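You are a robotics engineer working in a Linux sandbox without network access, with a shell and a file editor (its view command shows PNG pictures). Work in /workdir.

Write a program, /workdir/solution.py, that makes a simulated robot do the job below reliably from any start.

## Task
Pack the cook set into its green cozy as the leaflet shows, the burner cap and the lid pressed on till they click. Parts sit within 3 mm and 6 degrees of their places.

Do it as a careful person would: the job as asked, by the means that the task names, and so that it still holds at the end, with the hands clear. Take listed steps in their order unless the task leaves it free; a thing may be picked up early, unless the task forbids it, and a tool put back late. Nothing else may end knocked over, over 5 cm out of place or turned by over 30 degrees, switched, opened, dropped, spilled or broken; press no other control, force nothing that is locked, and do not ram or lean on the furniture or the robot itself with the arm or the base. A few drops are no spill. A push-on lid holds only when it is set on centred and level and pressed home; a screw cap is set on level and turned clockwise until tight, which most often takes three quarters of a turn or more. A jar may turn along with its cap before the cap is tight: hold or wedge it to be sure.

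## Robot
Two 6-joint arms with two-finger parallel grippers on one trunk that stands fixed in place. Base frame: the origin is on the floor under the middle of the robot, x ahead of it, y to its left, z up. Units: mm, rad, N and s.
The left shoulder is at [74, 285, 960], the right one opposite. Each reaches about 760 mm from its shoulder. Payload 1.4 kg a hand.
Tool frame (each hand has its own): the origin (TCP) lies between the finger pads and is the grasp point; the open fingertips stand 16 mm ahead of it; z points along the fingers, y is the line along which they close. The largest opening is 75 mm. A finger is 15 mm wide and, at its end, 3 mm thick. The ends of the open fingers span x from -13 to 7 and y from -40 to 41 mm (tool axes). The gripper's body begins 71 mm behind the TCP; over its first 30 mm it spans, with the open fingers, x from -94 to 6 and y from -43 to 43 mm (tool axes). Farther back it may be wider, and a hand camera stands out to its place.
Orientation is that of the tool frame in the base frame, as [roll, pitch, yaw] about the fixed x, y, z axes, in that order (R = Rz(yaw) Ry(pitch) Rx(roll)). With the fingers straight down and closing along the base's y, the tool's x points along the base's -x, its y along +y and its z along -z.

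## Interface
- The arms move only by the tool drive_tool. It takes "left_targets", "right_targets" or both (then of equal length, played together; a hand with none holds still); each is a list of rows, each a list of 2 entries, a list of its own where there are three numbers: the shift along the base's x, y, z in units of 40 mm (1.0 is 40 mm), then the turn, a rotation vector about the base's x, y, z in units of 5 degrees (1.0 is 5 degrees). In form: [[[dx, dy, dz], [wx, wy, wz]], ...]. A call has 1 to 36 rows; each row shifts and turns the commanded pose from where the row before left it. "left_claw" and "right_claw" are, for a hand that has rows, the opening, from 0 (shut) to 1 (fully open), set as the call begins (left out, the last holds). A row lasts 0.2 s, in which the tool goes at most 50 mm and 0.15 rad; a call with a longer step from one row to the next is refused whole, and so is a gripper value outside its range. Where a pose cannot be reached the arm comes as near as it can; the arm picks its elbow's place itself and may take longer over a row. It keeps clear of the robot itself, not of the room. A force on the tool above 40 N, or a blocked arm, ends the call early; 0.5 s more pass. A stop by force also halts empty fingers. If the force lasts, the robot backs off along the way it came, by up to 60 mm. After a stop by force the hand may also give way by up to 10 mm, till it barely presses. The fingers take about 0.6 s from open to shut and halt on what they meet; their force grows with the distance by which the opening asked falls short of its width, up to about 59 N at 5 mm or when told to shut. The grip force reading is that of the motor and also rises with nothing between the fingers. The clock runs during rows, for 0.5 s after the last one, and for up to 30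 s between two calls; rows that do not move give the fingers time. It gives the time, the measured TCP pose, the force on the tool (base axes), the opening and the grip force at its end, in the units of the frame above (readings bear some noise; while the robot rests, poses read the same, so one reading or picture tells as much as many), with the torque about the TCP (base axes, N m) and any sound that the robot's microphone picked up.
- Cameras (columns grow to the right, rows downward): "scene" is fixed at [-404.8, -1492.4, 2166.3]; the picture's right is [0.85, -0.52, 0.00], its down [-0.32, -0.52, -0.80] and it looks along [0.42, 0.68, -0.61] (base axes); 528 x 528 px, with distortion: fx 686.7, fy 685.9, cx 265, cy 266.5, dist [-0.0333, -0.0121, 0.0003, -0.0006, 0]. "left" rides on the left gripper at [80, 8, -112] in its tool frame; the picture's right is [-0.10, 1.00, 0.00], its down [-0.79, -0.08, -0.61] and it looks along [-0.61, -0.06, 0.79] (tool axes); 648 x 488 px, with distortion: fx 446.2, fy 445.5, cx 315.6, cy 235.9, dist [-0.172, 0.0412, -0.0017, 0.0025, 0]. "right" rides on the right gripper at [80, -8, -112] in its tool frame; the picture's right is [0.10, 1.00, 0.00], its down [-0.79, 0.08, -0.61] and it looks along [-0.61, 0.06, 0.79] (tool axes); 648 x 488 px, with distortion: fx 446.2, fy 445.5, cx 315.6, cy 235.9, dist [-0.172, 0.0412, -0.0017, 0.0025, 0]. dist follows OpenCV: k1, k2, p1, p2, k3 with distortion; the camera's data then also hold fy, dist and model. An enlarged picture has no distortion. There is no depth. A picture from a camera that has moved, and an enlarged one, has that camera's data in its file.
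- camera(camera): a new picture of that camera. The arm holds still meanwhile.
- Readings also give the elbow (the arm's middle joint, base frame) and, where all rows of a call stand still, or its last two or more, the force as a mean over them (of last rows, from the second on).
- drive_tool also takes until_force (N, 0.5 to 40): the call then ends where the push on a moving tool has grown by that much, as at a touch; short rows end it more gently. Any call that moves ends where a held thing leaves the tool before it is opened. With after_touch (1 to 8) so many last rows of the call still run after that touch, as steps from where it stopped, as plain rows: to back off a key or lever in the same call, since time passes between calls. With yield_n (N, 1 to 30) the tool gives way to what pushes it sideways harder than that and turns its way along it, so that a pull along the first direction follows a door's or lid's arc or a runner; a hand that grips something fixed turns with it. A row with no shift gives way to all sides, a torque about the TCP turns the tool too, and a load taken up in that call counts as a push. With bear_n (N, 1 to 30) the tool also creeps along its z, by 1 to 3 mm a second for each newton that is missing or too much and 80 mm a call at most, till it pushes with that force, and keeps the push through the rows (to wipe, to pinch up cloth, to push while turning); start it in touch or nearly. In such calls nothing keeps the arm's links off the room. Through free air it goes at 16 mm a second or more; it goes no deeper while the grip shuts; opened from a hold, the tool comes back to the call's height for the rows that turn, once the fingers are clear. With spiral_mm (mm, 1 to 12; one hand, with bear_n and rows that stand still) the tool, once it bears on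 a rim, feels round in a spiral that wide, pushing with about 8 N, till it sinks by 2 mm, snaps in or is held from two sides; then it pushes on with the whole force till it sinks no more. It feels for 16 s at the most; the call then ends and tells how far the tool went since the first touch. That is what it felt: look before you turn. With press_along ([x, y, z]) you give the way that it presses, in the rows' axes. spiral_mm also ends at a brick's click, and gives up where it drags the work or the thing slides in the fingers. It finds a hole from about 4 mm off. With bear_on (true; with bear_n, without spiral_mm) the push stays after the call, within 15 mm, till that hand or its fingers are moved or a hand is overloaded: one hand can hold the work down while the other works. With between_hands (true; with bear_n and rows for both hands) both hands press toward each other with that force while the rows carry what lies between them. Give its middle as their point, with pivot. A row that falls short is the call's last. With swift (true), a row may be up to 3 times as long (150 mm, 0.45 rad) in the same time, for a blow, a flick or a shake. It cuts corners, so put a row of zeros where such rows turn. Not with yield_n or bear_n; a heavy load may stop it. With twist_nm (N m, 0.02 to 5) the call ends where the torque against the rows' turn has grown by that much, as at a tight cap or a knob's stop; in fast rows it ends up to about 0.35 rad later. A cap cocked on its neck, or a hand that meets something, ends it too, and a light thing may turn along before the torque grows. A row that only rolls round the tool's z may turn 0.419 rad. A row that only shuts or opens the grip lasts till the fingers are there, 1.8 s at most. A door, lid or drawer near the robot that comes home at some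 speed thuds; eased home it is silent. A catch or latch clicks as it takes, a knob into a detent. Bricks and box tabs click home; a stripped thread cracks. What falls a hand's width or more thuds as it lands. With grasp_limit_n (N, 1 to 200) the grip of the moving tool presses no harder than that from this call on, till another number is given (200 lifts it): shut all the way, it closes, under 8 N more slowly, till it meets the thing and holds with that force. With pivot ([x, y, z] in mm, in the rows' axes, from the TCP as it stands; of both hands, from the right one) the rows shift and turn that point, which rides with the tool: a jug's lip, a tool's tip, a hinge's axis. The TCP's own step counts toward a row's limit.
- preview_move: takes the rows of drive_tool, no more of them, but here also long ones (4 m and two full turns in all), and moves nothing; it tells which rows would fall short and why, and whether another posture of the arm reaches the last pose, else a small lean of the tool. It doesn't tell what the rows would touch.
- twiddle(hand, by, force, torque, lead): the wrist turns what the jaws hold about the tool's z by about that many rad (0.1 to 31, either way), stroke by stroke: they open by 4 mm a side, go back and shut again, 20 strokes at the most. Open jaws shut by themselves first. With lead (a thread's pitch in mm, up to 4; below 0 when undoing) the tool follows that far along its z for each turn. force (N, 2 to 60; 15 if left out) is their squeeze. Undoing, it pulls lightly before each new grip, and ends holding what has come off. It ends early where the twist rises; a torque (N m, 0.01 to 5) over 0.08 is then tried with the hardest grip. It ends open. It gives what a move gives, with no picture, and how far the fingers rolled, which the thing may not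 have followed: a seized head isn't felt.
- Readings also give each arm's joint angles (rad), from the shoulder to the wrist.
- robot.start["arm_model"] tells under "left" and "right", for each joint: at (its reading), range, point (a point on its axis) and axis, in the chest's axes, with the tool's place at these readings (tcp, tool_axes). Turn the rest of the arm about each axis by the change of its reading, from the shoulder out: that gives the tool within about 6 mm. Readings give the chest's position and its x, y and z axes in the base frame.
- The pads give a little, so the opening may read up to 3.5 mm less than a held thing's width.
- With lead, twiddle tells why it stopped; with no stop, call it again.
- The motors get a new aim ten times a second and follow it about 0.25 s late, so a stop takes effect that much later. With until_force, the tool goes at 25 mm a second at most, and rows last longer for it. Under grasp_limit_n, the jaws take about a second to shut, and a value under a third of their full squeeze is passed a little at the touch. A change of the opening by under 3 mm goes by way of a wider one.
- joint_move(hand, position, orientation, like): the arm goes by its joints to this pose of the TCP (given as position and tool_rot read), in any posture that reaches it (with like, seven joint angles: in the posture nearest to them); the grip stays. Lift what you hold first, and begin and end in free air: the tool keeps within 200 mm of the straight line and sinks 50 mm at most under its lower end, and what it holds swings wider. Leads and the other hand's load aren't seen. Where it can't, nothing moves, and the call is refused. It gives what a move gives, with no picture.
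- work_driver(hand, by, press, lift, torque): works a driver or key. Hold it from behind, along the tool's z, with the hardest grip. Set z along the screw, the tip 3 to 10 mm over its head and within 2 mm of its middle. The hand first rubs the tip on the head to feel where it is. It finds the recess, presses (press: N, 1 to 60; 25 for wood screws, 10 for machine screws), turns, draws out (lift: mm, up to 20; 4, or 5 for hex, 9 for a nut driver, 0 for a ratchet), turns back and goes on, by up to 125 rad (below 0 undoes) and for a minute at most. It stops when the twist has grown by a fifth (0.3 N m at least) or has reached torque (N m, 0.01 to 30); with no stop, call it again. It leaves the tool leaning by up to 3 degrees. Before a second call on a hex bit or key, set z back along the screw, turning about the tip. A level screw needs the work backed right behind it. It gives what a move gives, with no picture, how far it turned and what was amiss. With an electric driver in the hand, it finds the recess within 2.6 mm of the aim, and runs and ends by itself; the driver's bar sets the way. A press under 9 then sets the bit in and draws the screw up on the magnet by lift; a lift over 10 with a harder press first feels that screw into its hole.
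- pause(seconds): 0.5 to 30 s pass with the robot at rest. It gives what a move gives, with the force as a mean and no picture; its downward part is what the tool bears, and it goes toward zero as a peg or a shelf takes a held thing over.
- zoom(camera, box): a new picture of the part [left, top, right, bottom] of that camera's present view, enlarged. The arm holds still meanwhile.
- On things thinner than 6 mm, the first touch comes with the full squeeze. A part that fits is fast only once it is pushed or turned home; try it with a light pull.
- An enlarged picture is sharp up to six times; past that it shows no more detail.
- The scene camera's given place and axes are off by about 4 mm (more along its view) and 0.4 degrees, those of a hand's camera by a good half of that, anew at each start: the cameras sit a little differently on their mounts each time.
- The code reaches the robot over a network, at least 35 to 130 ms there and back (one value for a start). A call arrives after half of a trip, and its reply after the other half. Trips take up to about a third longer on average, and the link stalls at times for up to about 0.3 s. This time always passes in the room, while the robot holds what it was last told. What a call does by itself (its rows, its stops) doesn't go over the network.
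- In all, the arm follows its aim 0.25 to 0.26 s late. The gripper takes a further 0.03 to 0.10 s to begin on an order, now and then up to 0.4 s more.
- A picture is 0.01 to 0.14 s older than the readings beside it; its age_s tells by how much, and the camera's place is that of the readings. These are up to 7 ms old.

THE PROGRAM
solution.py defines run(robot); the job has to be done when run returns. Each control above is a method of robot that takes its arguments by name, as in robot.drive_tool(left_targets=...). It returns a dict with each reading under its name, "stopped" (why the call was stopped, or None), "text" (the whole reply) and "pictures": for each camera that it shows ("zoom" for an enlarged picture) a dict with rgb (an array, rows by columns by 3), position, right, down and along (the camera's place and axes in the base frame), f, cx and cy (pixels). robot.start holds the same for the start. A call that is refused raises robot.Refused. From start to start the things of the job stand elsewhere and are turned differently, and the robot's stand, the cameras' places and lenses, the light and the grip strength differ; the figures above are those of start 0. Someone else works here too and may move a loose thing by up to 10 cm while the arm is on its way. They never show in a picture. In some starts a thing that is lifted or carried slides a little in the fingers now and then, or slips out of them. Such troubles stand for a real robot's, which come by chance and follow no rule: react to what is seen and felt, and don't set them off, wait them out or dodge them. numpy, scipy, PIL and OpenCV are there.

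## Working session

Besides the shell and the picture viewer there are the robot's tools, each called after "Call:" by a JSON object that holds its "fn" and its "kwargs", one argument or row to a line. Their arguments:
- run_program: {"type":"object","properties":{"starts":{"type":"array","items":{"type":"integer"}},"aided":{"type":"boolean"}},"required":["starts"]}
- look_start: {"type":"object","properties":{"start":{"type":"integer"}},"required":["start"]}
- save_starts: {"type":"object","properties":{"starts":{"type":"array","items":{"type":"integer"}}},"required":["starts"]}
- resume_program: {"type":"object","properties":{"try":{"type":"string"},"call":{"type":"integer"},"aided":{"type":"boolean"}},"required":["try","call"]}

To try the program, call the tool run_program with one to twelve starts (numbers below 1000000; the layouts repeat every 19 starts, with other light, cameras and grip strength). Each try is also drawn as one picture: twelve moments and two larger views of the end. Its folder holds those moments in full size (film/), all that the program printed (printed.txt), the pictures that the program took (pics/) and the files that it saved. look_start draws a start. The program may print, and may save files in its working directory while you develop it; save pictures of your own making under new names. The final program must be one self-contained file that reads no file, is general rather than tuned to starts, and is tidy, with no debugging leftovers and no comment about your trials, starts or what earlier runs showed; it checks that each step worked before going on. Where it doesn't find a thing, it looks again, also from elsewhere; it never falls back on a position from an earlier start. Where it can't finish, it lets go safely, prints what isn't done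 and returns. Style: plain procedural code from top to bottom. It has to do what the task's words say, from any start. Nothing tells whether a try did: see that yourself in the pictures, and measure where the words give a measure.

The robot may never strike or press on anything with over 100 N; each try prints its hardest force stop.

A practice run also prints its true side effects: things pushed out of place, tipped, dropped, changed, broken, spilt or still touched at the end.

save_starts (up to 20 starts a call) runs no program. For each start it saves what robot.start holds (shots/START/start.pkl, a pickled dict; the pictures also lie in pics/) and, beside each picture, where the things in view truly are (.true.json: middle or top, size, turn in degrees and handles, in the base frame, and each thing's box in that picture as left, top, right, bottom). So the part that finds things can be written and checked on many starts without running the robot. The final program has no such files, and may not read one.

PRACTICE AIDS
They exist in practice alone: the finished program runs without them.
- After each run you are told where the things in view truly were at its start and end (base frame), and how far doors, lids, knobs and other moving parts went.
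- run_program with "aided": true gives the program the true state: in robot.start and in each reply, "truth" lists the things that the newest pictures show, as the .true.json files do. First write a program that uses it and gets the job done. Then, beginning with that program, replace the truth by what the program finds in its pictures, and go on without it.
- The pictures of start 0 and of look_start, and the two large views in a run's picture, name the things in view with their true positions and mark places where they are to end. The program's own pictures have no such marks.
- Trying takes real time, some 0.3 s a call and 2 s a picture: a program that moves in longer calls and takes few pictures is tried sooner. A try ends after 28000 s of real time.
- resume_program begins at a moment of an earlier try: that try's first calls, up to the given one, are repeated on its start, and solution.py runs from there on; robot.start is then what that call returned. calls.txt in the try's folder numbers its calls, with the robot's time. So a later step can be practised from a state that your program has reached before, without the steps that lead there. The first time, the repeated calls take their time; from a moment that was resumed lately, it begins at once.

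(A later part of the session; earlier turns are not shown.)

```bash
cd /workdir && cat src/a_core.py src/b_plan.py
```

```text
"""Packs the cook set into its cozy.

Every part is a body of revolution. The hand cameras find each part's pose by fitting its edges;
a planner picks the arm and the grip, with a change of grip on the board where one is needed; the
part is then steered over its seat by sight, lowered, let go and checked in a new picture.

Lengths are in mm. A pose is a 4 x 4 matrix; a part's frame has its origin in the middle of its foot.
"""
import cv2
import numpy as np
from scipy.optimize import least_squares
from scipy.spatial.transform import Rotation

# ---------------------------------------------------------------- the cook set

ORDER = ['pot', 'caddy', 'burner', 'cap', 'match case', 'measure', 'flask', 'lid']
SMALL = ['burner', 'cap', 'match case', 'measure', 'flask']
CLICKING = ['cap', 'lid']

# Wells of the caddy: x, y and the radius of the part that goes in.
WELLS = {'burner': (-36, 0, 22), 'flask': (18, 38, 16), 'measure': (44, -4, 13), 'match case': (10, -42, 11)}

# Outlines: x and y of an upright axis, and the (radius, height) profile turned about it.
SHAPE = {
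    'cozy': [(0, 0, [(75.9, 0.4), (77, 2.5), (77, 34.1), (75.5, 36), (73, 36), (71, 33.5), (71, 5), (0, 5)])],
    'pot': [(0, 0, [(66.5, 0), (70, 4.1), (70, 64.3), (71.2, 65.4), (70, 66.3), (68.6, 65), (68.6, 6.2), (66, 3), (0, 3)])],
    'caddy': [(0, 0, [(65.5, 0.8), (65.5, 2.7), (64.2, 4), (7, 4), (7, 51), (6.2, 52), (0, 52)])]
    + [(x, y, [(r + 3.5, 4), (r + 3.5, 16), (r + 2, 16), (r + 0.5, 13.7), (r + 0.5, 4)]) for x, y, r in WELLS.values()],
    'burner': [(0, 0, [(0, 0.2), (20.9, 0.2), (21.9, 1.5), (21.9, 30), (19.5, 30), (19.5, 36.1), (18.4, 38), (13, 38), (13, 6), (0, 6)])],
    'cap': [(0, 0, [(0, 0), (22.35, 0), (22.35, 11.9), (21.05, 13.5), (0, 13.5)])],
    'match case': [(0, 0, [(0, 0), (9.9, 0), (10.9, 0.9), (10.9, 40.7), (10.9, 50.1), (10.3, 51), (0, 51)])],
    'measure': [(0, 0, [(0, 0.1), (11.95, 0.1), (12.95, 1.1), (12.95, 42), (11.95, 42), (11.95, 1.9), (0, 1.9)])],
    'flask': [(0, 0, [(0, 0.2), (14.5, 0.2), (16, 1.8), (16, 33.9), (10.4, 39.7), (10.4, 50), (9.7, 51), (0, 51)])],
    'lid': [(0, 0, [(67, 0), (67, 6.8), (71.5, 6.8), (71.5, 7.7), (10.7, 7.7), (10.7, 23.7), (9.7, 25), (0, 25)])],
}
RADIUS = {name: max(r for r, _ in shape[0][2]) for name, shape in SHAPE.items()}
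HEIGHT = {name: max(z for _, z in shape[0][2]) for name, shape in SHAPE.items()}

# Colours of a part, each with the heights between which it lies. The first one gives the part away.
PAINT = {
    'cozy': [('green', 0, 36)], 'pot': [('grey', 0, 66)], 'caddy': [('orange', 0, 52)],
    'burner': [('gold', 0, 38)], 'cap': [('dark', 0, 13.5)], 'measure': [('blue', 30, 42), ('cool', 0, 30)],
    'match case': [('gold', 0, 40), ('grey', 41, 51)], 'flask': [('red', 40, 51), ('pale', 0, 39)],
    'lid': [('brown', 8, 25), ('grey', 0, 8)],
}

# The room that a part takes up, as rings: inner radius, outer radius, height.
RINGS = {
    'cozy': [(71, 77, 36)], 'pot': [(68.6, 71, 66)], 'caddy': [(0, 65.5, 16), (0, 7, 52)],
    'burner': [(0, 22, 38)], 'cap': [(0, 22.5, 13.5)], 'match case': [(0, 11, 51)],
    'measure': [(0, 13, 42)], 'flask': [(0, 16, 37), (0, 10.4, 51)], 'lid': [(0, 71.5, 8), (0, 10.7, 25)],
}

# Ways to hold a part: width between the pads, height on the part, distance from its axis, cost.
GRIPS = {
    'pot': [(2.6, 50, 69.7, 0), (2.6, 50, -69.7, 0), (2.6, 60, 69.7, 1.5), (2.6, 60, -69.7, 1.5)],
    'caddy': [(14, 36, 0, 0), (14, 43, 0, 0.3)],
    'burner': [(44, 20, 0, 0), (44, 25, 0, 0.4)],
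    'cap': [(45, 7.5, 0, 0), (45, 9.5, 0, 0.6)],
    'match case': [(22, 32, 0, 0), (22, 42, 0, 0.2)],
    'measure': [(26, 28, 0, 0), (26, 35, 0, 0.3)],
    'flask': [(32, 25, 0, 0), (21, 47, 0, 0.8)],
    'lid': [(21.4, 17, 0, 0)],
}

# Seats: what the part goes into, its place there, and how far it is lowered once it has entered.
SEAT = {'pot': ('cozy', (0, 0, 5), 31), 'caddy': ('pot', (0, 0, 3), 63),
        'cap': ('burner', (0, 0, 30), 8), 'lid': ('pot', (0, 0, 59.2), 7)}
SEAT.update({name: ('caddy', (x, y, 4), 12) for name, (x, y, _) in WELLS.items()})

# How high over the board a part comes to lie if it falls onto what has been packed before it.
LANDING = {'pot': 8, 'caddy': 10, 'lid': 66, **dict.fromkeys(SMALL, 20)}

BOARD = np.array([300.0, 760.0, 9.0])
WORK_AREA = 560.0  # the arms stay within this of the board's middle, to the left and right
SURVEY = [(360, 40), (580, 60), (620, 340), (360, 350)]  # spots that each hand looks at: ahead, and to its side
SEARCH = [(x, y) for x in (280, 450, 620) for y in (0, 160, 320, 460)]
LEAFLET = np.array([135.0, 420.0, 265.0])  # its face: run, width and rise

# ---------------------------------------------------------------- the robot

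SIDE = {'right': 1, 'left': -1}
UPPER_ARM, FOREARM, WRIST, BEND = 264.0, 252.24, 74.0, 0.2402
TOOL = np.array([44.0, 0.0, 166.4])
JOINT_MIN = np.array([-2.583, -1.536, BEND + 0.2, -1.536, 0.035, -2.059])
JOINT_MAX = np.array([3.019, 2.059, 3.054, 1.536, 3.107, 2.059])
MOUNT_FRONT, MOUNT_TOP, MOUNT_RADIUS = 168.0, 895.0, 70.0  # the plate that carries the arms, and their feet on it
FULL_OPENING, EMPTY = 75.0, 1.0  # fingers that are shut to less than EMPTY hold nothing
PINCH = np.array([0.5, 0.0, 12.0])  # the point between the pads that is brought onto a part
UP = np.array([0.0, 0.0, 1.0])
STIFFNESS = np.array([75, 78, 75, 11.5, 12, 12])  # N m per rad
TREMBLE = np.array([6, 15, -15, 12, -10, 10]) / 1000  # just enough to free each joint from its friction
WIDE, NARROW = 18.0, 6.0  # by how much the fingers open beyond a part, with room to spare and without
REGRASP_COST = 5.0
CARRIES = 9  # the most for one part
OVER_RIM = 35.0  # a camera that is lower than this over the pot's rim sees too little of what is inside
SURE, FAINT = 0.47, 0.24  # the likeness above which one close look counts as showing the part, and two that agree
HELD, SEATED = 0.48, 0.56  # the presence above which a part counts as in the hand, and as in its seat

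# What is known: the parts' poses, the board and the leaflet, and each arm's state.
world = {}
arms = {}


# ---------------------------------------------------------------- geometry

def unit(v):
    return v / (np.linalg.norm(v, axis=-1, keepdims=True) + 1e-12)


def shift(p):
    p = np.asarray(p, float)
    T = np.broadcast_to(np.eye(4), p.shape[:-1] + (4, 4)).copy()
    T[..., :3, 3] = p
    return T


def turn(vector):
    vector = np.asarray(vector, float)
    T = shift(0 * vector)
    T[..., :3, :3] = Rotation.from_rotvec(vector.reshape(-1, 3)).as_matrix().reshape(vector.shape[:-1] + (3, 3))
    return T


def about(axis, angle):
    return turn(np.multiply.outer(angle, np.eye(3)['xyz'.index(axis)]))


def inverse(T):
    return np.linalg.inv(T)


def apply(T, points):
    points = np.asarray(points, float)
    offset = T[..., None, :3, 3] if points.ndim > 1 else T[..., :3, 3]
    return points @ np.swapaxes(T[..., :3, :3], -1, -2) + offset


def turn_between(A, B):
    """The rotation vector, in the base frame, that takes pose A to pose B."""
    return Rotation.from_matrix(B[:3, :3] @ A[:3, :3].T).as_rotvec()


def tilt(T):
    return np.degrees(np.arccos(np.clip(T[2, 2], -1, 1)))


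def heading(T):
    return np.arctan2(T[1, 0] - T[0, 1], T[0, 0] + T[1, 1])


def level(T):
    return shift(T[:3, 3]) @ about('z', heading(T))


def raised(T, height):
    return shift(UP * height) @ T


def middle(name, T):
    return apply(T, UP * HEIGHT[name] / 2)


# ---------------------------------------------------------------- kinematics

def other_hand(hand):
    return 'left' if hand == 'right' else 'right'


def link_frames(hand, q):
    """The frames of the six links and of the tool, for joint angles of shape (..., 6)."""
    s = SIDE[hand]
    steps = [shift([60, -300 * s, 960]) @ about('z', s * q[..., 0]),
             shift([20, 0, 0]) @ about('y', q[..., 1]),
             shift(UP * UPPER_ARM) @ about('y', q[..., 2] - BEND),
             shift(UP * FOREARM) @ about('y', q[..., 3] + BEND),
             shift(UP * WRIST) @ about('x', s * (q[..., 4] - np.pi / 2)),
             about('z', s * q[..., 5]),
             shift(TOOL)]
    frames = [steps[0]]
    for step in steps[1:]:
        frames.append(frames[-1] @ step)
    return frames


def forward(hand, q):
    return link_frames(hand, q)[-1]


def joints_for(hand, T):
    """Joint angles for tool poses; for a pose out of reach the elbow is as straight as it goes."""
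    s = SIDE[hand]
    wrist = apply(T, -TOOL) - [60, -300 * s, 960]
    swing = np.arctan2(wrist[..., 1], wrist[..., 0])
    R = about('z', -swing) @ T
    pitch = np.arctan2(R[..., 0, 2], R[..., 2, 2]) % (2 * np.pi)
    x = np.hypot(wrist[..., 0], wrist[..., 1]) - 20 - WRIST * np.sin(pitch)
    z = wrist[..., 2] - WRIST * np.cos(pitch)
    elbow = np.arccos(np.clip((x * x + z * z - UPPER_ARM ** 2 - FOREARM ** 2) / (2 * UPPER_ARM * FOREARM), -1, 0.978))
    shoulder = np.arctan2(x, z) - np.arctan2(FOREARM * np.sin(elbow), UPPER_ARM + FOREARM * np.cos(elbow))
    return np.stack([s * swing, shoulder, elbow + BEND, pitch - shoulder - elbow - BEND,
                     np.pi / 2 - s * np.arcsin(np.clip(R[..., 1, 2], -1, 1)),
                     s * np.arctan2(R[..., 1, 0], R[..., 1, 1])], -1)


def joint_torques(hand, q, point, force):
    """Torques (N m) that a force on a point of the tool puts on the joints."""
    frames = link_frames(hand, q)
    at, s = apply(frames[-1], point), SIDE[hand]
    axes = [(2, s), (1, 1), (1, 1), (1, 1), (0, s), (2, s)]
    return np.stack([sign * (F[..., :3, k] * np.cross(at - F[..., :3, 3], force)).sum(-1) / 1000
                     for F, (k, sign) in zip(frames, axes)], -1)


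def joint_error(hand, q, calibration=None):
    """By how much the true joint angles differ from the readings: offsets, and sag under the hand's weight."""
    c = arms[hand]['calibration'] if calibration is None else calibration
    return c[:6] + c[6:12] * joint_torques(hand, q, [-40, 0, -110], -10 * UP)


def true_pose(hand, q, calibration=None):
    return forward(hand, q + joint_error(hand, q, calibration))


def readings_for(hand, T):
    q = joints_for(hand, T)
    return q - joint_error(hand, q - joint_error(hand, q))


def finger_sections(width, side):
    """Cross sections of a finger from its tip to its root, four corners each, in the tool frame."""
    sections = [(16, 6, -5, 3.2), (-12, 6, -32, 8.4), (-35, 6, -60, 18), (-43, 6, -95, 22), (-62, 6, -95, 24)]
    return np.array([[(x, side * (width / 2 + y), z) for x, y in ((front, 0), (back, 0), (back, thick), (front, thick))]
                     for z, front, back, thick in sections], float)


def box_points(low, high, step):
    axes = [np.linspace(a, b, int(np.ceil((b - a) / step)) + 1) for a, b in zip(low, high)]
    grid = np.stack(np.meshgrid(*axes), -1).reshape(-1, 3)
    return grid[((grid == low) | (grid == high)).sum(1) >= 1]


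def hand_points(width):
    """Points on the fingers, the gripper's body, the wrist and the camera, in the tool frame."""
    points = [box_points((-94, -44, -101), (8, 44, -62), 26), box_points((-110, -66, -215), (22, 66, -150), 66),
              box_points((74, -19, -133), (97, 19, -107), 23), np.linspace((10, 0, -105), (70, 0, -110), 4)]
    for side in (1, -1):
        sections = finger_sections(width, side)
        for near, far, count in zip(sections, sections[1:], (10, 6, 3, 2)):
            corners = np.linspace(near, far, count, endpoint=False)
            points += [corners.reshape(-1, 3), corners[::2, 2:].mean(1)]
    return np.vstack(points)


PARKING = {hand: shift([290, y, 1000]) @ about('y', np.pi - 0.15) for hand, y in (('left', 350), ('right', -350))}


# ---------------------------------------------------------------- planning

def ring_distance(name, points):
    r, z, distance = np.hypot(points[..., 0], points[..., 1]), points[..., 2], np.inf
    for inner, outer, height in RINGS[name]:
        across = np.maximum(inner - r, r - outer) if inner else r - outer
        along = np.maximum(-z, z - height)
        distance = np.minimum(distance, np.hypot(np.maximum(across, 0), np.maximum(along, 0))
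                              + np.minimum(np.maximum(across, along), 0))
    return distance


def off_board(points):
    """How far points lie outside the board's outline (below zero: inside)."""
    local = apply(inverse(world['board']), points)
    return np.maximum(np.abs(local[..., 0]) - BOARD[0] / 2, np.abs(local[..., 1]) - BOARD[1] / 2)


def ground(points):
    """Height of the board or the table under points."""
    return world['top'] - BOARD[2] * (off_board(points) > 0)


def off_leaflet(points):
    """How far points lie in front of the leaflet or beside it."""
    x, y, z = apply(inverse(world['leaflet']), points).T
    return np.maximum((LEAFLET[0] * z - LEAFLET[2] * x) / np.hypot(LEAFLET[0], LEAFLET[2]), np.abs(y) - LEAFLET[1] / 2)


def clearance(points, skip=()):
    """Least distance from each set of points, shape (..., n, 3), to the robot's body, the table and what stands on it."""
    flat = points.reshape(-1, 3)
    above = flat[:, 2] - world['top']
    distance = np.minimum(above + BOARD[2], np.maximum(above, off_board(flat))) * 2.5
    distance = np.minimum(distance, WORK_AREA - np.abs(flat[:, 1] - world['board'][1, 3]))
    distance = np.minimum(distance, np.maximum(flat[:, 0] - MOUNT_FRONT, flat[:, 2] - MOUNT_TOP))
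    distance = np.minimum(distance, np.hypot(flat[:, 0] - 60, np.abs(flat[:, 1]) - 300) - MOUNT_RADIUS)
    if 'leaflet' in world:
        distance = np.minimum(distance, off_leaflet(flat))
    low = np.flatnonzero(above < 130)
    x, y = flat[low, 0], flat[low, 1]
    for name, T in world['parts'].items():
        if name not in skip:
            centre, reach = middle(name, T), RADIUS[name] + 50
            near = low[(np.abs(x - centre[0]) < reach) & (np.abs(y - centre[1]) < reach)]
            distance[near] = np.minimum(distance[near], ring_distance(name, apply(inverse(T), flat[near])))
    return distance.reshape(points.shape[:-1]).min(-1)


def joint_margin(hand, poses):
    q = joints_for(hand, poses) - arms[hand]['calibration'][:6]
    return np.minimum(q - JOINT_MIN, JOINT_MAX - q).min(-1)


def rate_poses(hand, poses, width, lift, least, ample, skip=()):
    """Cost of tool poses: it grows near joint limits and obstacles, and is infinite where they don't do."""
    flat = poses.reshape(-1, 4, 4)
    cost = np.full(len(flat), np.inf)
    parked = PARKING[other_hand(hand)][:3, 3]
    apart = np.linalg.norm((apply(flat, -TOOL) - parked)[:, :2], axis=1) > 190
    index = np.flatnonzero((flat[:, 2, 2] < -0.63) & apart)
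    margin = np.minimum(joint_margin(hand, flat[index]), joint_margin(hand, raised(flat[index], lift)))
    index, margin = index[margin > 0.07], margin[margin > 0.07]
    points = hand_points(width)
    for start in range(0, len(index), 300):
        chunk = slice(start, start + 300)
        room = clearance(apply(flat[index[chunk]], points), skip)
        tight = 4 * np.clip((ample - room) / (ample - least), 0, 1) ** 2 + 0.3 * np.clip(1 - room / (3 * ample), 0, 1)
        strained = 3 * np.clip((0.3 - margin[chunk]) / 0.23, 0, 1) ** 2 + 0.5 * np.clip(1 - margin[chunk], 0, 1)
        cost[index[chunk]] = np.where(room > least, tight + strained, np.inf)
    return cost.reshape(poses.shape[:-2])


def screened(name, T, eyes):
    """The share of the part at T that other parts hide from each of these eyes."""
    points = apply(T, np.outer([0.2, 0.6, 1], UP * HEIGHT[name]))
    covered = np.zeros(3 * len(eyes), bool)
    for other, P in world['parts'].items():
        if other != name and np.linalg.norm((P - T)[:2, 3]) < RADIUS[other] + 90:
            local = inverse(P)
            covered |= hidden(SHAPE[other], np.tile(apply(local, points), (len(eyes), 1)), np.repeat(apply(local, eyes), 3, 0))
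    return covered.reshape(-1, 3).mean(1)


def grasp_table(name):
    """Tool poses in the part's frame by grip, lean and heading, and each one's own cost."""
    leans = np.radians(np.arange(-180, 180, 5) if name in SMALL else np.arange(-20, 60, 5))
    headings = about('z', np.radians(np.arange(0, 360, 10)))
    poses, costs = [], []
    for width, height, offset, cost in GRIPS[name]:
        leaning = shift([0, offset, height]) @ about('y', np.pi - leans) @ shift(-PINCH)
        room = ring_distance(name, apply(leaning, hand_points(width + 4))).min(-1)
        awkward = np.minimum(np.abs(leans - np.radians(5)), 1.5) ** 2 + 2 * (name == 'cap') * (leans < 0)
        poses.append(headings @ leaning[:, None])
        costs.append(np.where((room > 1.5) | (offset != 0), cost + 1.5 * awkward, np.inf))
    return np.array(poses), np.array(costs)[:, :, None]


def rate_place(name, T, table, play, seated=False):
    """Cost of holding the part at pose T, with the fingers opening by so much play: by hand, grip, lean and heading."""
    cost = np.empty((len(SIDE),) + table.shape[:3], np.float32)
    for h, hand in enumerate(SIDE):
        for g, (width, *_) in enumerate(GRIPS[name]):
            if seated:
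                cost[h, g] = rate_poses(hand, T @ table[g], width + play, 80, 1.5, 7, [name])
                eyes = (raised(T, SEAT[name][2] + 6) @ table[g] @ arms[hand]['camera'])[..., 2, 3]
                cost[h, g] += 3 * np.clip(1 - (eyes - rim_height()) / OVER_RIM, 0, 1) ** 2
            else:
                cost[h, g] = rate_poses(hand, T @ table[g], width + play, 45, 2.5, 12, [name])
                fine = np.isfinite(cost[h, g])
                eyes = (T @ table[g][fine] @ arms[hand]['camera'])[:, :3, 3]
                cost[h, g][fine] += 3 * screened(name, T, eyes + 25 * UP) ** 2
    return cost


def free_spots(name):
    """Places on the board where the part can be set down for a change of grip."""
    reach = max(RADIUS[name], HEIGHT[name] / 2)
    grid = np.stack(np.meshgrid(np.arange(-120, 121, 15), np.arange(-345, 346, 15), [0]), -1).reshape(-1, 3)
    points = apply(world['board'], grid)
    points[:, 2] = world['top']
    room = 2 * (-off_board(points) - reach)
    for other, T in world['parts'].items():
        if other != name:
            gap = np.linalg.norm((points - middle(other, T))[:, :2], axis=1)
            room = np.minimum(room, gap - reach - max(RADIUS[other], HEIGHT[other] / 2))
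    spots = []
    for i in np.argsort(-room):
        if room[i] > 10 and all(np.linalg.norm(points[i] - spot) > 55 for spot in spots):
            spots.append(points[i])
    return spots


def plan_carry(name, tried):
    """The next carry of the part toward its seat: hand, opening, tool pose in the part's frame, where the part
    is to go and whether that is the seat. Picks like those tried (hands and tool poses) are shunned.
    None if there is no way."""
    table, own = grasp_table(name)
    start, goal = world['parts'][name], seat_pose(name)
    start = rested(name, start) if is_flat(name, start) else start
    turns_freely = name != 'caddy'

    def by_grasp(cost):
        return cost.min(-1, keepdims=True) if turns_freely else cost

    play, pick = WIDE, rate_place(name, start, table, WIDE) + own
    if np.isinf(pick.min()):
        play, pick = NARROW, rate_place(name, start, table, NARROW) + own
    for hand, tool in tried:
        apart = inverse(tool) @ start @ table
        alike = np.clip((np.trace(apart, axis1=-2, axis2=-1) - 3.5) / 0.5, 0, 1) * (np.linalg.norm(apart[..., :3, 3], axis=-1) < 35)
        pick[list(SIDE).index(hand)] += 2 * alike
    places, costs = [goal], [rate_place(name, goal, table, NARROW, seated=True)]
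    onward = [0.0]
    if (by_grasp(pick) + by_grasp(costs[0])).min() > REGRASP_COST:
        spots = free_spots(name)
        for spot in spots:
            cost = rate_place(name, shift(spot), table, WIDE)
            for k in [0] if turns_freely else range(0, 36, 2):
                places.append(shift(spot) @ about('z', np.radians(10 * k)))
                costs.append(np.roll(cost, -k, -1))
        if tilt(start) > 45 and name in SMALL:
            lying = shift(UP * RADIUS[name]) @ about('y', np.pi / 2) @ shift(-UP * HEIGHT[name] / 2)
            for spot in spots[:6]:
                for angle in np.radians(np.arange(0, 360, 45)):
                    places.append(shift(spot) @ about('z', angle) @ lying)
                    costs.append(rate_place(name, places[-1], table, WIDE) + 0.5)
        reduced = np.array([by_grasp(cost) for cost in costs])
        onward = np.r_[0, np.full(len(places) - 1, np.inf)]
        for _ in range(3):
            to_go = (reduced + onward[:, None, None, None, None]).min(0)
            onward[1:] = REGRASP_COST + (reduced[1:] + own + to_go).min((1, 2, 3, 4))
    totals = [by_grasp(pick) + by_grasp(cost) + rest for cost, rest in zip(costs, onward)]
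    best = int(np.argmin([total.min() for total in totals]))
    if np.isinf(totals[best].min()):
        return None
    h, g, lean, k = np.unravel_index(totals[best].argmin(), totals[best].shape)
    k_pick, k_put = (pick[h, g, lean].argmin(), costs[best][h, g, lean].argmin()) if turns_freely else (k, k)
    return {'hand': list(SIDE)[h], 'opening': GRIPS[name][g][0] + play, 'grasp': table[g, lean, k_pick],
            'place': places[best] @ about('z', np.radians(10 * (k_put - k_pick))), 'seat': best == 0,
            'info': 'g%d lean %d cost %.1f (pick %.1f put %.1f)' % (g, (lean * 5 - (180 if name in SMALL else 20)), totals[best].min(), pick[h, g, lean, k_pick], costs[best][h, g, lean, k_put]),  #dev
            }


def rim_height():
    return max(world['parts'][name][2, 3] + HEIGHT[name] for name in world['packed'][:2])


def in_cozy(point):
    return np.linalg.norm((point - world['parts']['cozy'][:3, 3])[:2]) < RADIUS['cozy']


def seat_pose(name):
    parent, place, _ = SEAT[name]
    T = world['parts'][parent]
    if name == 'caddy':
        T = shift(T[:3, 3]) @ about('z', heading(world['board']) - np.pi / 2)
    return level(T) @ shift(place)
```

```bash
cd /workdir && cat src/c_move.py src/d_see.py src/e_fit.py
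```

```text
# ---------------------------------------------------------------- moving

def take_readings(reply):
    for hand, arm in arms.items():
        arm['read'] = shift(reply[hand + '_position'])
        arm['read'][:3, :3] = Rotation.from_euler('xyz', reply[hand + '_tool_rot']).as_matrix()
        arm['width'] = reply[hand + '_width']


def tool_pose(hand):
    return true_pose(hand, joints_for(hand, arms[hand]['read']))


def as_read(hand, T):
    """The pose that the readings show when the tool truly is at T."""
    return forward(hand, readings_for(hand, T))


def drive(robot, hand, poses, opening=None, **options):
    """Commands poses, as the readings count them, one to a row."""
    arm = arms[hand]
    if opening is not None:
        options[hand + '_claw'] = float(np.clip(opening / FULL_OPENING, 0, 1))
    poses = [T for A, B in zip([arm['command']] + poses, poses) for T in line(A, B, 43)]
    for start in range(0, len(poses), 36):
        path = [arm['command']] + poses[start:start + 36]
        rows = [[((B - A)[:3, 3] / 40).tolist(), (np.degrees(turn_between(A, B)) / 5).tolist()] for A, B in zip(path, path[1:])]
        reply = robot.drive_tool(**{hand + '_targets': rows}, **options)
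        arm['command'] = path[-1]
        take_readings(reply)
        arm['heard'] += str(reply.get('heard', ''))
        note_reply(hand, reply)  #dev
        if reply['stopped'] or 'out of reach' in reply['text']:
            arm['command'] = arm['read']
            break
    return reply


def line(A, B, step=30.0):
    """Rows from pose A to pose B."""
    move, spin = B[:3, 3] - A[:3, 3], turn_between(A, B)
    count = int(np.ceil(max(np.linalg.norm(move) / step, np.linalg.norm(spin) * 300 / step, 1)))
    return [shift(A[:3, 3] + s * move) @ turn(s * spin) @ shift(-A[:3, 3]) @ A for s in np.arange(1, count + 1) / count]


def paced(poses):
    """Rows picked from a dense path so that the tool starts and stops gently."""
    lengths = [max(np.linalg.norm(B[:3, 3] - A[:3, 3]), 320 * np.linalg.norm(turn_between(A, B)))
               for A, B in zip(poses, poses[1:])]
    along, rows, last = np.r_[0, np.cumsum(lengths)], [], 0.0
    for T, s in zip(poses[1:-1], along[1:-1]):
        if s - last > min(34, 8 + 0.7 * last, 4 + 0.8 * (along[-1] - s)):
            rows.append(T)
            last = s
    return rows + [poses[-1]]


def load_points(hand):
    """Points on the part that the hand holds, in the tool frame."""
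    if not arms[hand]['holds']:
        return np.zeros((0, 3))
    name, held = arms[hand]['holds']
    angles = np.linspace(0, 2 * np.pi, 24, endpoint=False)
    return apply(held, [(outer * np.cos(a), outer * np.sin(a), z)
                        for _, outer, height in RINGS[name] for z in (0, height) for a in angles])


def route(hand, goal, width):
    """A dense path of joint angles to the goal: up as far as is needed, across by the joints, and down."""
    start = true_pose(hand, joints_for(hand, arms[hand]['command']))
    points = np.vstack([hand_points(width)[::2], load_points(hand)])
    best = None
    for height in world['top'] + np.array([0, 70, 100, 130, 160, 190, 220]):
        upright = [readings_for(hand, np.array([T] + line(T, raised(T, max(height - T[2, 3], 0)), 5))) for T in (start, goal)]
        legs = [leg.clip(JOINT_MIN + 0.01, JOINT_MAX - 0.01) for leg in upright]
        count = int(np.abs(legs[0][-1] - legs[1][-1]).dot([800, 500, 400, 320, 320, 320]) / 6) + 2
        across = np.linspace(legs[0][-1], legs[1][-1], count)
        path = np.vstack([legs[0], across, legs[1][::-1]])
        swept = apply(true_pose(hand, across[::2]), points)
        room = min(clearance(swept).min(), swept[..., 2].min() - world['top'] - 50)
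        if best is None or room > best[0] + 1:
            best = room, path
        if room > 18:
            break
    note('route', hand, 'room %.0f' % best[0]) if best[0] < 12 else None  #dev
    return best[1]


def travel(robot, hand, goal, opening=None):
    """Takes the tool to a pose, clear of everything. Tells whether it got there."""
    arm = arms[hand]
    if not arms[other_hand(hand)]['parked'] and goal is not PARKING[hand]:
        park(robot, other_hand(hand))
    arm['parked'], arm['rests'], arm['droop'] = False, 0, np.zeros(6)
    start = arm['command']
    path = forward(hand, route(hand, goal, max(arm['width'], opening or 0)))
    reply = drive(robot, hand, paced(path) + [path[-1]], opening)
    if reply['stopped'] and not (arm['holds'] and arm['width'] < EMPTY):
        passed = np.linalg.norm((path - arm['read'])[:, :3, 3], axis=1).argmin()
        drive(robot, hand, line(arm['command'], path[passed]) + paced([*path[passed::-1], start]))
    return not reply['stopped'] and np.linalg.norm((arm['read'] - path[-1])[:3, 3]) < 25


def park(robot, hand):
    travel(robot, hand, PARKING[hand])
    arms[hand]['parked'] = True


def aim_for(hand, goal, push=0.0):
    """The pose to command for the tool to come to rest at the goal, or to push straight down there (N)."""
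    q = readings_for(hand, goal)
    return forward(hand, q + arms[hand]['droop'] + joint_torques(hand, q, PINCH, -push * UP) / STIFFNESS)


def glide(robot, hand, goal, step, push=0.0):
    """Goes straight to a pose close by. A slight tremble, which dies away there, keeps the joints from sticking."""
    aim = aim_for(hand, goal, push)
    rows = joints_for(hand, np.array(line(arms[hand]['command'], aim, step) + [aim] * 8))
    swing = np.r_[np.full(len(rows) - 8, 0.9), np.linspace(0.9, 0.3, 7), 0] * (-1) ** np.arange(len(rows))
    return drive(robot, hand, list(forward(hand, rows + np.outer(swing, TREMBLE))))


def learn_droop(hand, goal):
    """Learns from the tool's rest near the goal by how much the joints droop there, less with each time.
    Tells whether it is close."""
    arm = arms[hand]
    miss = (as_read(hand, goal) - arm['read'])[:3, 3]
    error = readings_for(hand, goal) - joints_for(hand, arm['read'])
    arm['rests'] += 1
    arm['droop'] = np.clip(arm['droop'] + max(1 / (arm['rests'] + 0.5), 0.25) * error, -0.05, 0.05)
    note('  settle', miss, 'droop', arm['droop'] * 1000)  #dev
    return np.linalg.norm(miss * [1, 1, 0.6]) < 2.2


def settle(robot, hand, goal):
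    """Glides to a pose in free air, again if it comes to rest off it."""
    for _ in range(3):
        glide(robot, hand, goal, 6)
        if learn_droop(hand, goal):
            break


def set_fingers(robot, hand, opening, **options):
    return drive(robot, hand, [arms[hand]['command']] * 5, opening, **options)


# ---------------------------------------------------------------- pictures

def project(pic, points):
    """Pixels of points given in the camera's frame."""
    depth = np.maximum(points[..., 2], 1)
    x, y = (points[..., 0] / depth).clip(-1.3, 1.3), (points[..., 1] / depth).clip(-1.3, 1.3)
    k1, k2, p1, p2, _ = pic['dist']
    r2 = x * x + y * y
    radial = 1 + k1 * r2 + k2 * r2 * r2
    return np.stack([pic['cx'] + pic['f'] * (x * radial + 2 * p1 * x * y + p2 * (r2 + 2 * x * x)),
                     pic['cy'] + pic['fy'] * (y * radial + p1 * (r2 + 2 * y * y) + 2 * p2 * x * y)], -1)


def camera_pose(pic):
    return true_pose(pic['hand'], pic['joints']) @ arms[pic['hand']]['camera']


def on_plane(pic, pixels, height):
    """Where the rays through pixels meet a level plane."""
    matrix = np.array([[pic['f'], 0, pic['cx']], [0, pic['fy'], pic['cy']], [0, 0, 1]])
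    xy = cv2.undistortPointsIter(np.array(pixels, float).reshape(-1, 1, 2), matrix, pic['dist'], None, None, (3, 10, 1e-3))
    C = camera_pose(pic)
    rays = np.c_[xy[:, 0], np.ones(len(xy))] @ C[:3, :3].T
    return C[:3, 3] + rays * ((height - C[2, 3]) / np.minimum(rays[:, 2], -0.01))[:, None]


def sample(image, pixels):
    """The image's values at pixels; zero outside it."""
    u, v = np.round(pixels[..., 0]).astype(int), np.round(pixels[..., 1]).astype(int)
    rows, columns = image.shape
    return image[v.clip(0, rows - 1), u.clip(0, columns - 1)] * ((u > 1) & (u < columns - 2) & (v > 1) & (v < rows - 2))


def hand_mask(pic, margin):
    """The pixels that the camera's own hand covers."""
    mask = np.zeros(pic['rgb'].shape[:2], np.uint8)
    pieces = [box_points((-94, -44, -101), (8, 44, -62), 200)]
    for side in (1, -1):
        sections = finger_sections(pic['width'], side)
        pieces += [np.vstack(pair) for pair in zip(sections, sections[1:])]
    for piece in pieces:
        corners = (piece[:, None] + margin * np.r_[np.eye(3), -np.eye(3)]).reshape(-1, 3)
        seen = apply(inverse(arms[pic['hand']]['camera']), corners)
        hull = cv2.convexHull((seen[:, :2] / np.maximum(seen[:, 2:], 5)).astype(np.float32))[:, 0]
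        outline = np.linspace(hull, np.roll(hull, -1, 0), 8, axis=1).reshape(-1, 2)
        cv2.fillPoly(mask, [np.round(project(pic, np.c_[outline, np.ones(len(outline))])).astype(np.int32)], 1)
    return mask > 0


def given_pose(picture):
    T = shift(picture['position'])
    T[:3, :3] = Rotation.from_matrix(np.c_[picture['right'], picture['down'], picture['along']]).as_matrix()
    return T


def photo(robot, hand, centre=None, radius=0):
    """A new picture of a hand's camera: the whole view, or the part round a ball, enlarged.
    The camera's place that comes with it tells the tool's pose more steadily than the readings do."""
    arm = arms[hand]
    if centre is None:
        reply = robot.camera(camera=hand)
    else:
        seen = apply(inverse(tool_pose(hand) @ arm['camera']), centre)
        size = np.array(arm['lens']['rgb'].shape[1::-1], float)
        half = size / 2 * np.clip(2 * arm['lens']['f'] * radius / max(seen[2], 50) / size[1], 0.2, 0.98)
        pixel = np.clip(project(arm['lens'], seen), half, size - half)
        reply = robot.zoom(camera=hand, box=[int(v) for v in np.r_[pixel - half, pixel + half]])
    picture = reply['pictures'][hand if centre is None else 'zoom']
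    arm['mounts'].append((inverse(arm['read']) @ given_pose(picture))[:3, 3])
    arm['mount'][:3, 3] = np.mean(arm['mounts'], 0)
    arm['read'] = given_pose(picture) @ inverse(arm['mount'])
    pic = {'rgb': np.asarray(picture['rgb'], np.uint8), 'f': picture['f'], 'fy': picture.get('fy', picture['f']),
           'cx': picture['cx'], 'cy': picture['cy'], 'dist': np.array(picture.get('dist', np.zeros(5)), float),
           'hand': hand, 'joints': joints_for(hand, arm['read']), 'width': arm['width']}
    note_photo(pic, reply)  #dev
    return pic


def view_pose(hand, target, distance, slant, facing, part):
    """A tool pose from which the camera sees the target above the fingers, about so far off and so many
    degrees from the vertical; with facing, looking in that direction of the compass; with a part (name and
    pose), past what might hide it. Also its cost."""
    distances, leans, headings = np.meshgrid(distance * np.array([0.85, 1, 1.2, 1.5]),
                                             np.radians(np.arange(-30, 41, 10)), np.radians(np.arange(0, 360, 15)))
    attitude = about('z', headings) @ about('y', np.pi - leans)
    camera = attitude @ arms[hand]['camera']
    ray = camera[..., :3, :3] @ unit(np.array([0, -0.21, 1]))
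    poses = shift(target - ray * distances[..., None] - camera[..., :3, 3]) @ attitude
    cost = rate_poses(hand, poses, FULL_OPENING, 0, 25, 45) + 6 * np.abs(np.log(distances / distance))
    cost += ((np.degrees(np.arccos(-ray[..., 2])) - slant) / 12) ** 2 + np.maximum(230 - poses[..., 0, 3], 0) / 10
    if facing is None:
        cost += 0.5 * np.abs(joints_for(hand, poses)[..., 5])
    else:
        cost += 5 * (1 - np.cos(headings - facing))
    if part:
        cost += 8 * screened(*part, (poses @ arms[hand]['camera'])[..., :3, 3].reshape(-1, 3)).reshape(cost.shape)
    best = np.unravel_index(cost.argmin(), cost.shape)
    return poses[best], cost[best]


def look_at(robot, hands, target, distance, slant, facing=None, part=None):
    """Points the camera of the best placed of these hands at the target. Gives that hand, or None."""
    views = {hand: view_pose(hand, np.asarray(target, float), distance, slant, facing, part) for hand in hands}
    hand = min(hands, key=lambda h: views[h][1] + 1.5 * arms[h]['parked'])
    if np.isinf(views[hand][1]):
        return None
    travel(robot, hand, views[hand][0], FULL_OPENING)
    drive(robot, hand, [arms[hand]['command']])
    return hand


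# ---------------------------------------------------------------- fitting a shape to a picture

def tones(pic):
    """Adds to a picture a sharp and a blurred copy, its colour classes and the pixels free of the hand."""
    if 'free' not in pic:
        lifted = pic['rgb'].astype(np.float32) + 20
        pic['sharp'], pic['blurred'] = cv2.GaussianBlur(lifted, (0, 0), 0.8), cv2.GaussianBlur(lifted, (0, 0), 2.2)
        pic['free'] = ~hand_mask(pic, arms[pic['hand']]['mask margin'])
        a, b, light = chroma(pic, arms[pic['hand']]['cast'])
        grey = (np.abs(a - 0.02) < 0.16) & (b > -0.2) & (b < 0.22)
        red = (a > 0.4) & (b < 0.1 + 0.2 * a)
        pic['light'], pic['colour'] = light, {
            'green': (a < -0.15) & (b > 0.15), 'blue': (a < -0.08) & (a + b < -0.35) & (b < -0.15),
            'cool': (a < 0.08) & (b < 0.1),
            'orange': (a > 0.38 + 0.25 * b) & (b > 0.1 + 0.2 * a), 'gold': (b > 0.5) & (a > 0) & (a < 0.38 + 0.25 * b),
            'brown': (a > 0.08 + 0.6 * b) & (a > 0.2) & (a < 0.7) & (b > 0.1), 'red': red, 'grey': grey,
            'pale': red | (np.abs(a - 0.04) < 0.16) & (np.abs(b - 0.05) < 0.25) & (light > np.median(light) - 0.45),
            'dark': (np.abs(a) < 0.3) & (np.abs(b) < 0.45) & (light < np.median(light[pic['free']]) - 0.45),
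            'wood': (np.abs(a - 0.19) < 0.12) & (np.abs(b - 0.33) < 0.15)}
    return pic


def chroma(pic, cast):
    """Red over green, green over blue and brightness, as logarithms."""
    red, green, blue = np.log(cv2.GaussianBlur(pic['rgb'], (0, 0), 0.8).astype(np.float32) + 6).transpose(2, 0, 1)
    return red - green - cast[0], green - blue - cast[1], (red + green + blue) / 3


def hidden(shape, points, eye):
    """Which points the shape hides from the eye; all in the shape's frame."""
    result = np.zeros(len(points), bool)
    dx, dy, dz = unit(eye - points).T + 1e-9
    for cx, cy, profile in shape:
        x, y, z = (points - [cx, cy, 0]).T
        for (r0, z0), (r1, z1) in zip(profile, profile[1:]):
            if abs(z1 - z0) < 0.25:
                t = (z0 - z) / dz
                r = np.hypot(x + t * dx, y + t * dy)
                result |= (t > 0.9) & (r > min(r0, r1)) & (r < max(r0, r1))
                continue
            slope = (r1 - r0) / (z1 - z0)
            r = r0 + slope * (z - z0)
            a, b, c = dx * dx + dy * dy - (slope * dz) ** 2, x * dx + y * dy - r * slope * dz, x * x + y * y - r * r
            square = b * b - a * c
            for t in (-b + np.sqrt(np.abs(square)) * [[1], [-1]]) / (a + 1e-12):
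                height = z + t * dz
                result |= (square > 1e-4) & (t > 0.7) & (height > min(z0, z1)) & (height < max(z0, z1))
    return result


def in_sight(pic, shape, T, points, others):
    """Which points of the shape at T the picture shows: not behind itself, the other shapes or the hand."""
    C, placed = camera_pose(pic), apply(T, points)
    index = np.flatnonzero(sample(tones(pic)['free'], project(pic, apply(inverse(C), placed))))
    for body, pose in [(shape, T), *others]:
        local = inverse(pose)
        index = index[~hidden(body, apply(local, placed[index]), apply(local, C[:3, 3]))]
    return index


def edges(shape, eye, step):
    """Points on the shape's circles and on its outline as the eye sees it, with their tangents."""
    points, tangents = [], []
    for cx, cy, profile in shape:
        for r, z in profile:
            if r > 0:
                a = np.linspace(0, 2 * np.pi, int(max(16, 2 * np.pi * r / step)), endpoint=False)
                points.append(np.c_[cx + r * np.cos(a), cy + r * np.sin(a), 0 * a + z])
                tangents.append(np.c_[-np.sin(a), np.cos(a), 0 * a])
        away, bearing = np.hypot(eye[0] - cx, eye[1] - cy), np.arctan2(eye[1] - cy, eye[0] - cx)
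        for (r0, z0), (r1, z1) in zip(profile, profile[1:]):
            cosine = (r0 + (r1 - r0) / (z1 - z0) * (eye[2] - z0)) / away if z1 - z0 > 2 else 1
            for a in bearing + np.arccos(cosine) * np.array([1, -1]) if abs(cosine) < 1 else []:
                ends = np.array([(cx + r * np.cos(a), cy + r * np.sin(a), z) for r, z in ((r0, z0), (r1, z1))])
                count = int(max(2, (z1 - z0) / step))
                points.append(np.linspace(*ends, 2 * count + 1)[1::2])
                tangents.append(np.tile(unit(ends[1] - ends[0]), (count, 1)))
    return np.vstack(points), np.vstack(tangents)


def scale_at(pic, point):
    """Pixels to the mm."""
    return pic['f'] / np.linalg.norm(camera_pose(pic)[:3, 3] - point)


def visible_edges(pic, shape, T, others):
    """The edge points in sight, their tangents, and their length in mm. Of the black cap only the outline shows."""
    step = max(5 / scale_at(pic, T[:3, 3]), shape[0][2][1][0] / 40, 0.8)
    eye = apply(inverse(T), camera_pose(pic)[:3, 3])
    points, tangents = edges(shape, eye, step)
    index = in_sight(pic, shape, T, points, others)
    if shape is SHAPE['cap']:
        index = index[~hidden(shape, points[index], 2 * points[index] - eye)]
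    return points[index], tangents[index], len(index) * step


def match_edges(pic, points, tangents, sigma):
    """For edge points in the camera's frame: their pixels and normals, how far along the normal the
    picture's edge lies, and how sure that is. Edges count less the more sigmas they lie off."""
    pixels = project(pic, points)
    along = unit(project(pic, points + 0.1 * tangents) - pixels)
    normals = np.c_[-along[:, 1], along[:, 0]]
    image, step = (pic['blurred'], 1.5) if sigma > 4.5 else (pic['sharp'], 0.5)
    count = int((3 * sigma + 2) / step)
    offsets = step * np.arange(-count, count + 1)
    lines = (pixels[:, None] + normals[:, None] * offsets[:, None]).astype(np.float32)
    values = cv2.remap(image, lines[..., 0], lines[..., 1], cv2.INTER_LINEAR, borderMode=cv2.BORDER_REPLICATE)
    slope = values[:, 2:] - values[:, :-2]
    contrast = np.linalg.norm(slope, axis=2)
    before, peak, after = contrast[:, :-2], contrast[:, 1:-1], contrast[:, 2:]
    is_peak = (peak >= before) & (peak > after)
    at = is_peak * (offsets[2:-2] + step / 2 * (before - after) / np.minimum(before - 2 * peak + after, -1e-9))
    strength = np.linalg.norm(slope[:, 1:-1] / values[:, 2:-2], axis=2)
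    weight = is_peak * np.minimum(strength, 0.08) ** 2 * np.exp(-0.5 * (at / sigma) ** 2)
    total = weight.sum(1)
    return pixels, normals, (weight * at).sum(1) / (total + 1e-12), total / (total + 0.02 ** 2)


def fit(pic, shape, guess, spread, sigmas, others=(), axes=np.eye(3)):
    """Moves a shape from the guess till its edges lie on the picture's. Spread tells how far off the guess
    may be along the three axes (mm) and about them (degrees). Sigmas go from coarse to fine."""
    to_camera, T = inverse(camera_pose(pic)), guess
    pivot = UP * max(z for _, z in shape[0][2]) / 2
    frame = np.kron(np.eye(2), axes)
    prior = frame @ np.diag(np.r_[spread[:3], np.radians(spread[3:])] ** -2.0) @ frame.T
    for sigma in sigmas:
        points, tangents, _ = visible_edges(pic, shape, T, others)
        if len(points) < 8:
            break
        for _ in range(3):
            centre, placed = apply(T, pivot), apply(T, points)
            pixels, normals, offsets, weights = match_edges(
                pic, apply(to_camera, placed), tangents @ (to_camera @ T)[:3, :3].T, sigma)
            pull = np.stack([((project(pic, apply(to_camera, placed + 0.01 * axis)) - pixels) * normals).sum(1) * 100
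                             for axis in np.eye(3)], 1)
            jacobian = np.c_[pull, np.cross(placed - centre, pull)]
            noise = np.hypot(0.6 * sigma, 0.15 * scale_at(pic, centre))
            weights = weights * min(1, 120 / (weights.sum() + 1e-9)) / noise ** 2
            strayed = np.r_[centre - apply(guess, pivot), turn_between(guess, T)]
            change = np.linalg.solve(jacobian.T @ (jacobian * weights[:, None]) + prior,
                                     jacobian.T @ (weights * offsets) - prior @ strayed)
            if len(shape) == 1:
                change[3:] -= T[:3, 2] * (T[:3, 2] @ change[3:])
            T = shift(centre + change[:3]) @ turn(change[3:]) @ shift(-centre) @ T
    return T


def narrowing(pic, T, off):
    """Sigmas for a guess that may be so many mm off."""
    start = np.clip(off * scale_at(pic, T[:3, 3]), 1.5, 24)
    return list(np.geomspace(start, 1, int(np.log(start) / np.log(1.6)) + 2)) + [1]


def edge_score(pic, shape, T, others=(), sigma=1.0):
    """The share of the shape's visible edges that the picture shows, and their length in mm."""
    points, tangents, length = visible_edges(pic, shape, T, others)
    if len(points) < 8:
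        return 0.0, 0.0
    seen = inverse(camera_pose(pic)) @ T
    _, _, offsets, weights = match_edges(pic, apply(seen, points), tangents @ seen[:3, :3].T, sigma)
    return float((weights * np.exp(-0.5 * (offsets / sigma) ** 2)).mean()), length


def surface(name):
    """Points spread over a part's surface, and which of them lie on its inner faces."""
    points, inner, step = [], [], RADIUS[name] / 7
    for cx, cy, profile in SHAPE[name]:
        for (r0, z0), (r1, z1) in zip(profile, profile[1:]):
            length = np.hypot(r1 - r0, z1 - z0)
            k = np.arange(int(np.pi * (r0 + r1) * length / step ** 2) if length > 2 else 0)
            s, a = 0.1 + 0.8 * (k + 0.5) / max(len(k), 1), 2.4 * k
            points.append(np.c_[cx + (r0 + s * (r1 - r0)) * np.cos(a), cy + (r0 + s * (r1 - r0)) * np.sin(a), z0 + s * (z1 - z0)])
            inner += [z1 < z0] * len(k)
    return np.vstack(points), np.array(inner)


def colour_score(pic, name, T, others=()):
    """How well the picture shows the part's colours at T, and not all round it. As its faces mirror other things,
    either the outer or the inner ones will do."""
    to_camera, (points, inner) = inverse(camera_pose(pic)), surface(name)
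    index = in_sight(pic, SHAPE[name], T, points, others)
    points, inner = points[index], inner[index]
    pixels, shares = project(pic, apply(to_camera @ T, points)), []
    for colour, low, high in PAINT[name]:
        section = (points[:, 2] >= low) & (points[:, 2] <= high)
        if section.sum() > 2:
            shown = sample(pic['colour'][colour], pixels[section])
            shares.append(max(np.average(shown, weights=0.1 + faces[section]) for faces in (inner, ~inner)))
    if not shares:
        return 0.0
    spilt = 0.0
    if name in SMALL or name == 'cozy':
        outline = project(pic, apply(to_camera @ T, edges(SHAPE[name], UP * 500 + 1, 3)[0]))
        hull = cv2.convexHull(outline.astype(np.float32))[:, 0]
        ring = np.linspace(hull, np.roll(hull, -1, 0), 3, endpoint=False).reshape(-1, 2)
        ring += unit(ring - outline.mean(0)) * (2 + 2.5 * scale_at(pic, T[:3, 3]))
        alike = pic['colour'][PAINT[name][0][0]] & pic['free']
        if name == 'cap':
            alike &= pic['light'] < np.median(sample(pic['light'], pixels)) + 0.3
        spilt = sample(alike, ring).mean()
    return float(np.sqrt(np.mean(shares) * min(shares)) * (1 - spilt))


def mouth_score(pic, T):
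    """How well the measure's end that faces the camera agrees with T: its mouth is darker than its rim."""
    seen = inverse(camera_pose(pic)) @ T
    mouth = inverse(seen)[2, 3] > HEIGHT['measure'] / 2
    angles = np.linspace(0, 2 * np.pi, 36)
    rim, inside = (sample(tones(pic)['sharp'][..., 2], project(pic, apply(seen, np.c_[
        r * np.cos(angles), r * np.sin(angles), 0 * angles + mouth * HEIGHT['measure']]))) for r in (12.4, 9.5))
    step = np.median(np.log((rim + 1) / (inside + 1)))
    note('   mouth', mouth, step, 'view %.0f' % np.degrees(np.arccos(abs(unit(inverse(seen)[:3, 3])[2])))) if DEV.get('mouth') else None  #dev
    return 1 - 0.3 * abs(np.clip(step / 0.2, 0, 1) - mouth)


def likeness(pic, name, T, others=()):
    """From 0 to 1: how surely the picture shows the part at T."""
    score, length = edge_score(pic, SHAPE[name], T, others)
    score *= colour_score(pic, name, T, others) * min(1, length / (5 * RADIUS[name]))
    return score * mouth_score(pic, T) if name == 'measure' else score


def presence(pic, name, T, others=()):
    """Likeness for a part in the hand or in the pot, where shade and reflections leave little of its colours."""
    score, length = edge_score(pic, SHAPE[name], T, others)
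    return score * (0.75 + 0.25 * colour_score(pic, name, T, others)) * min(1, length / (4 * RADIUS[name]))
```

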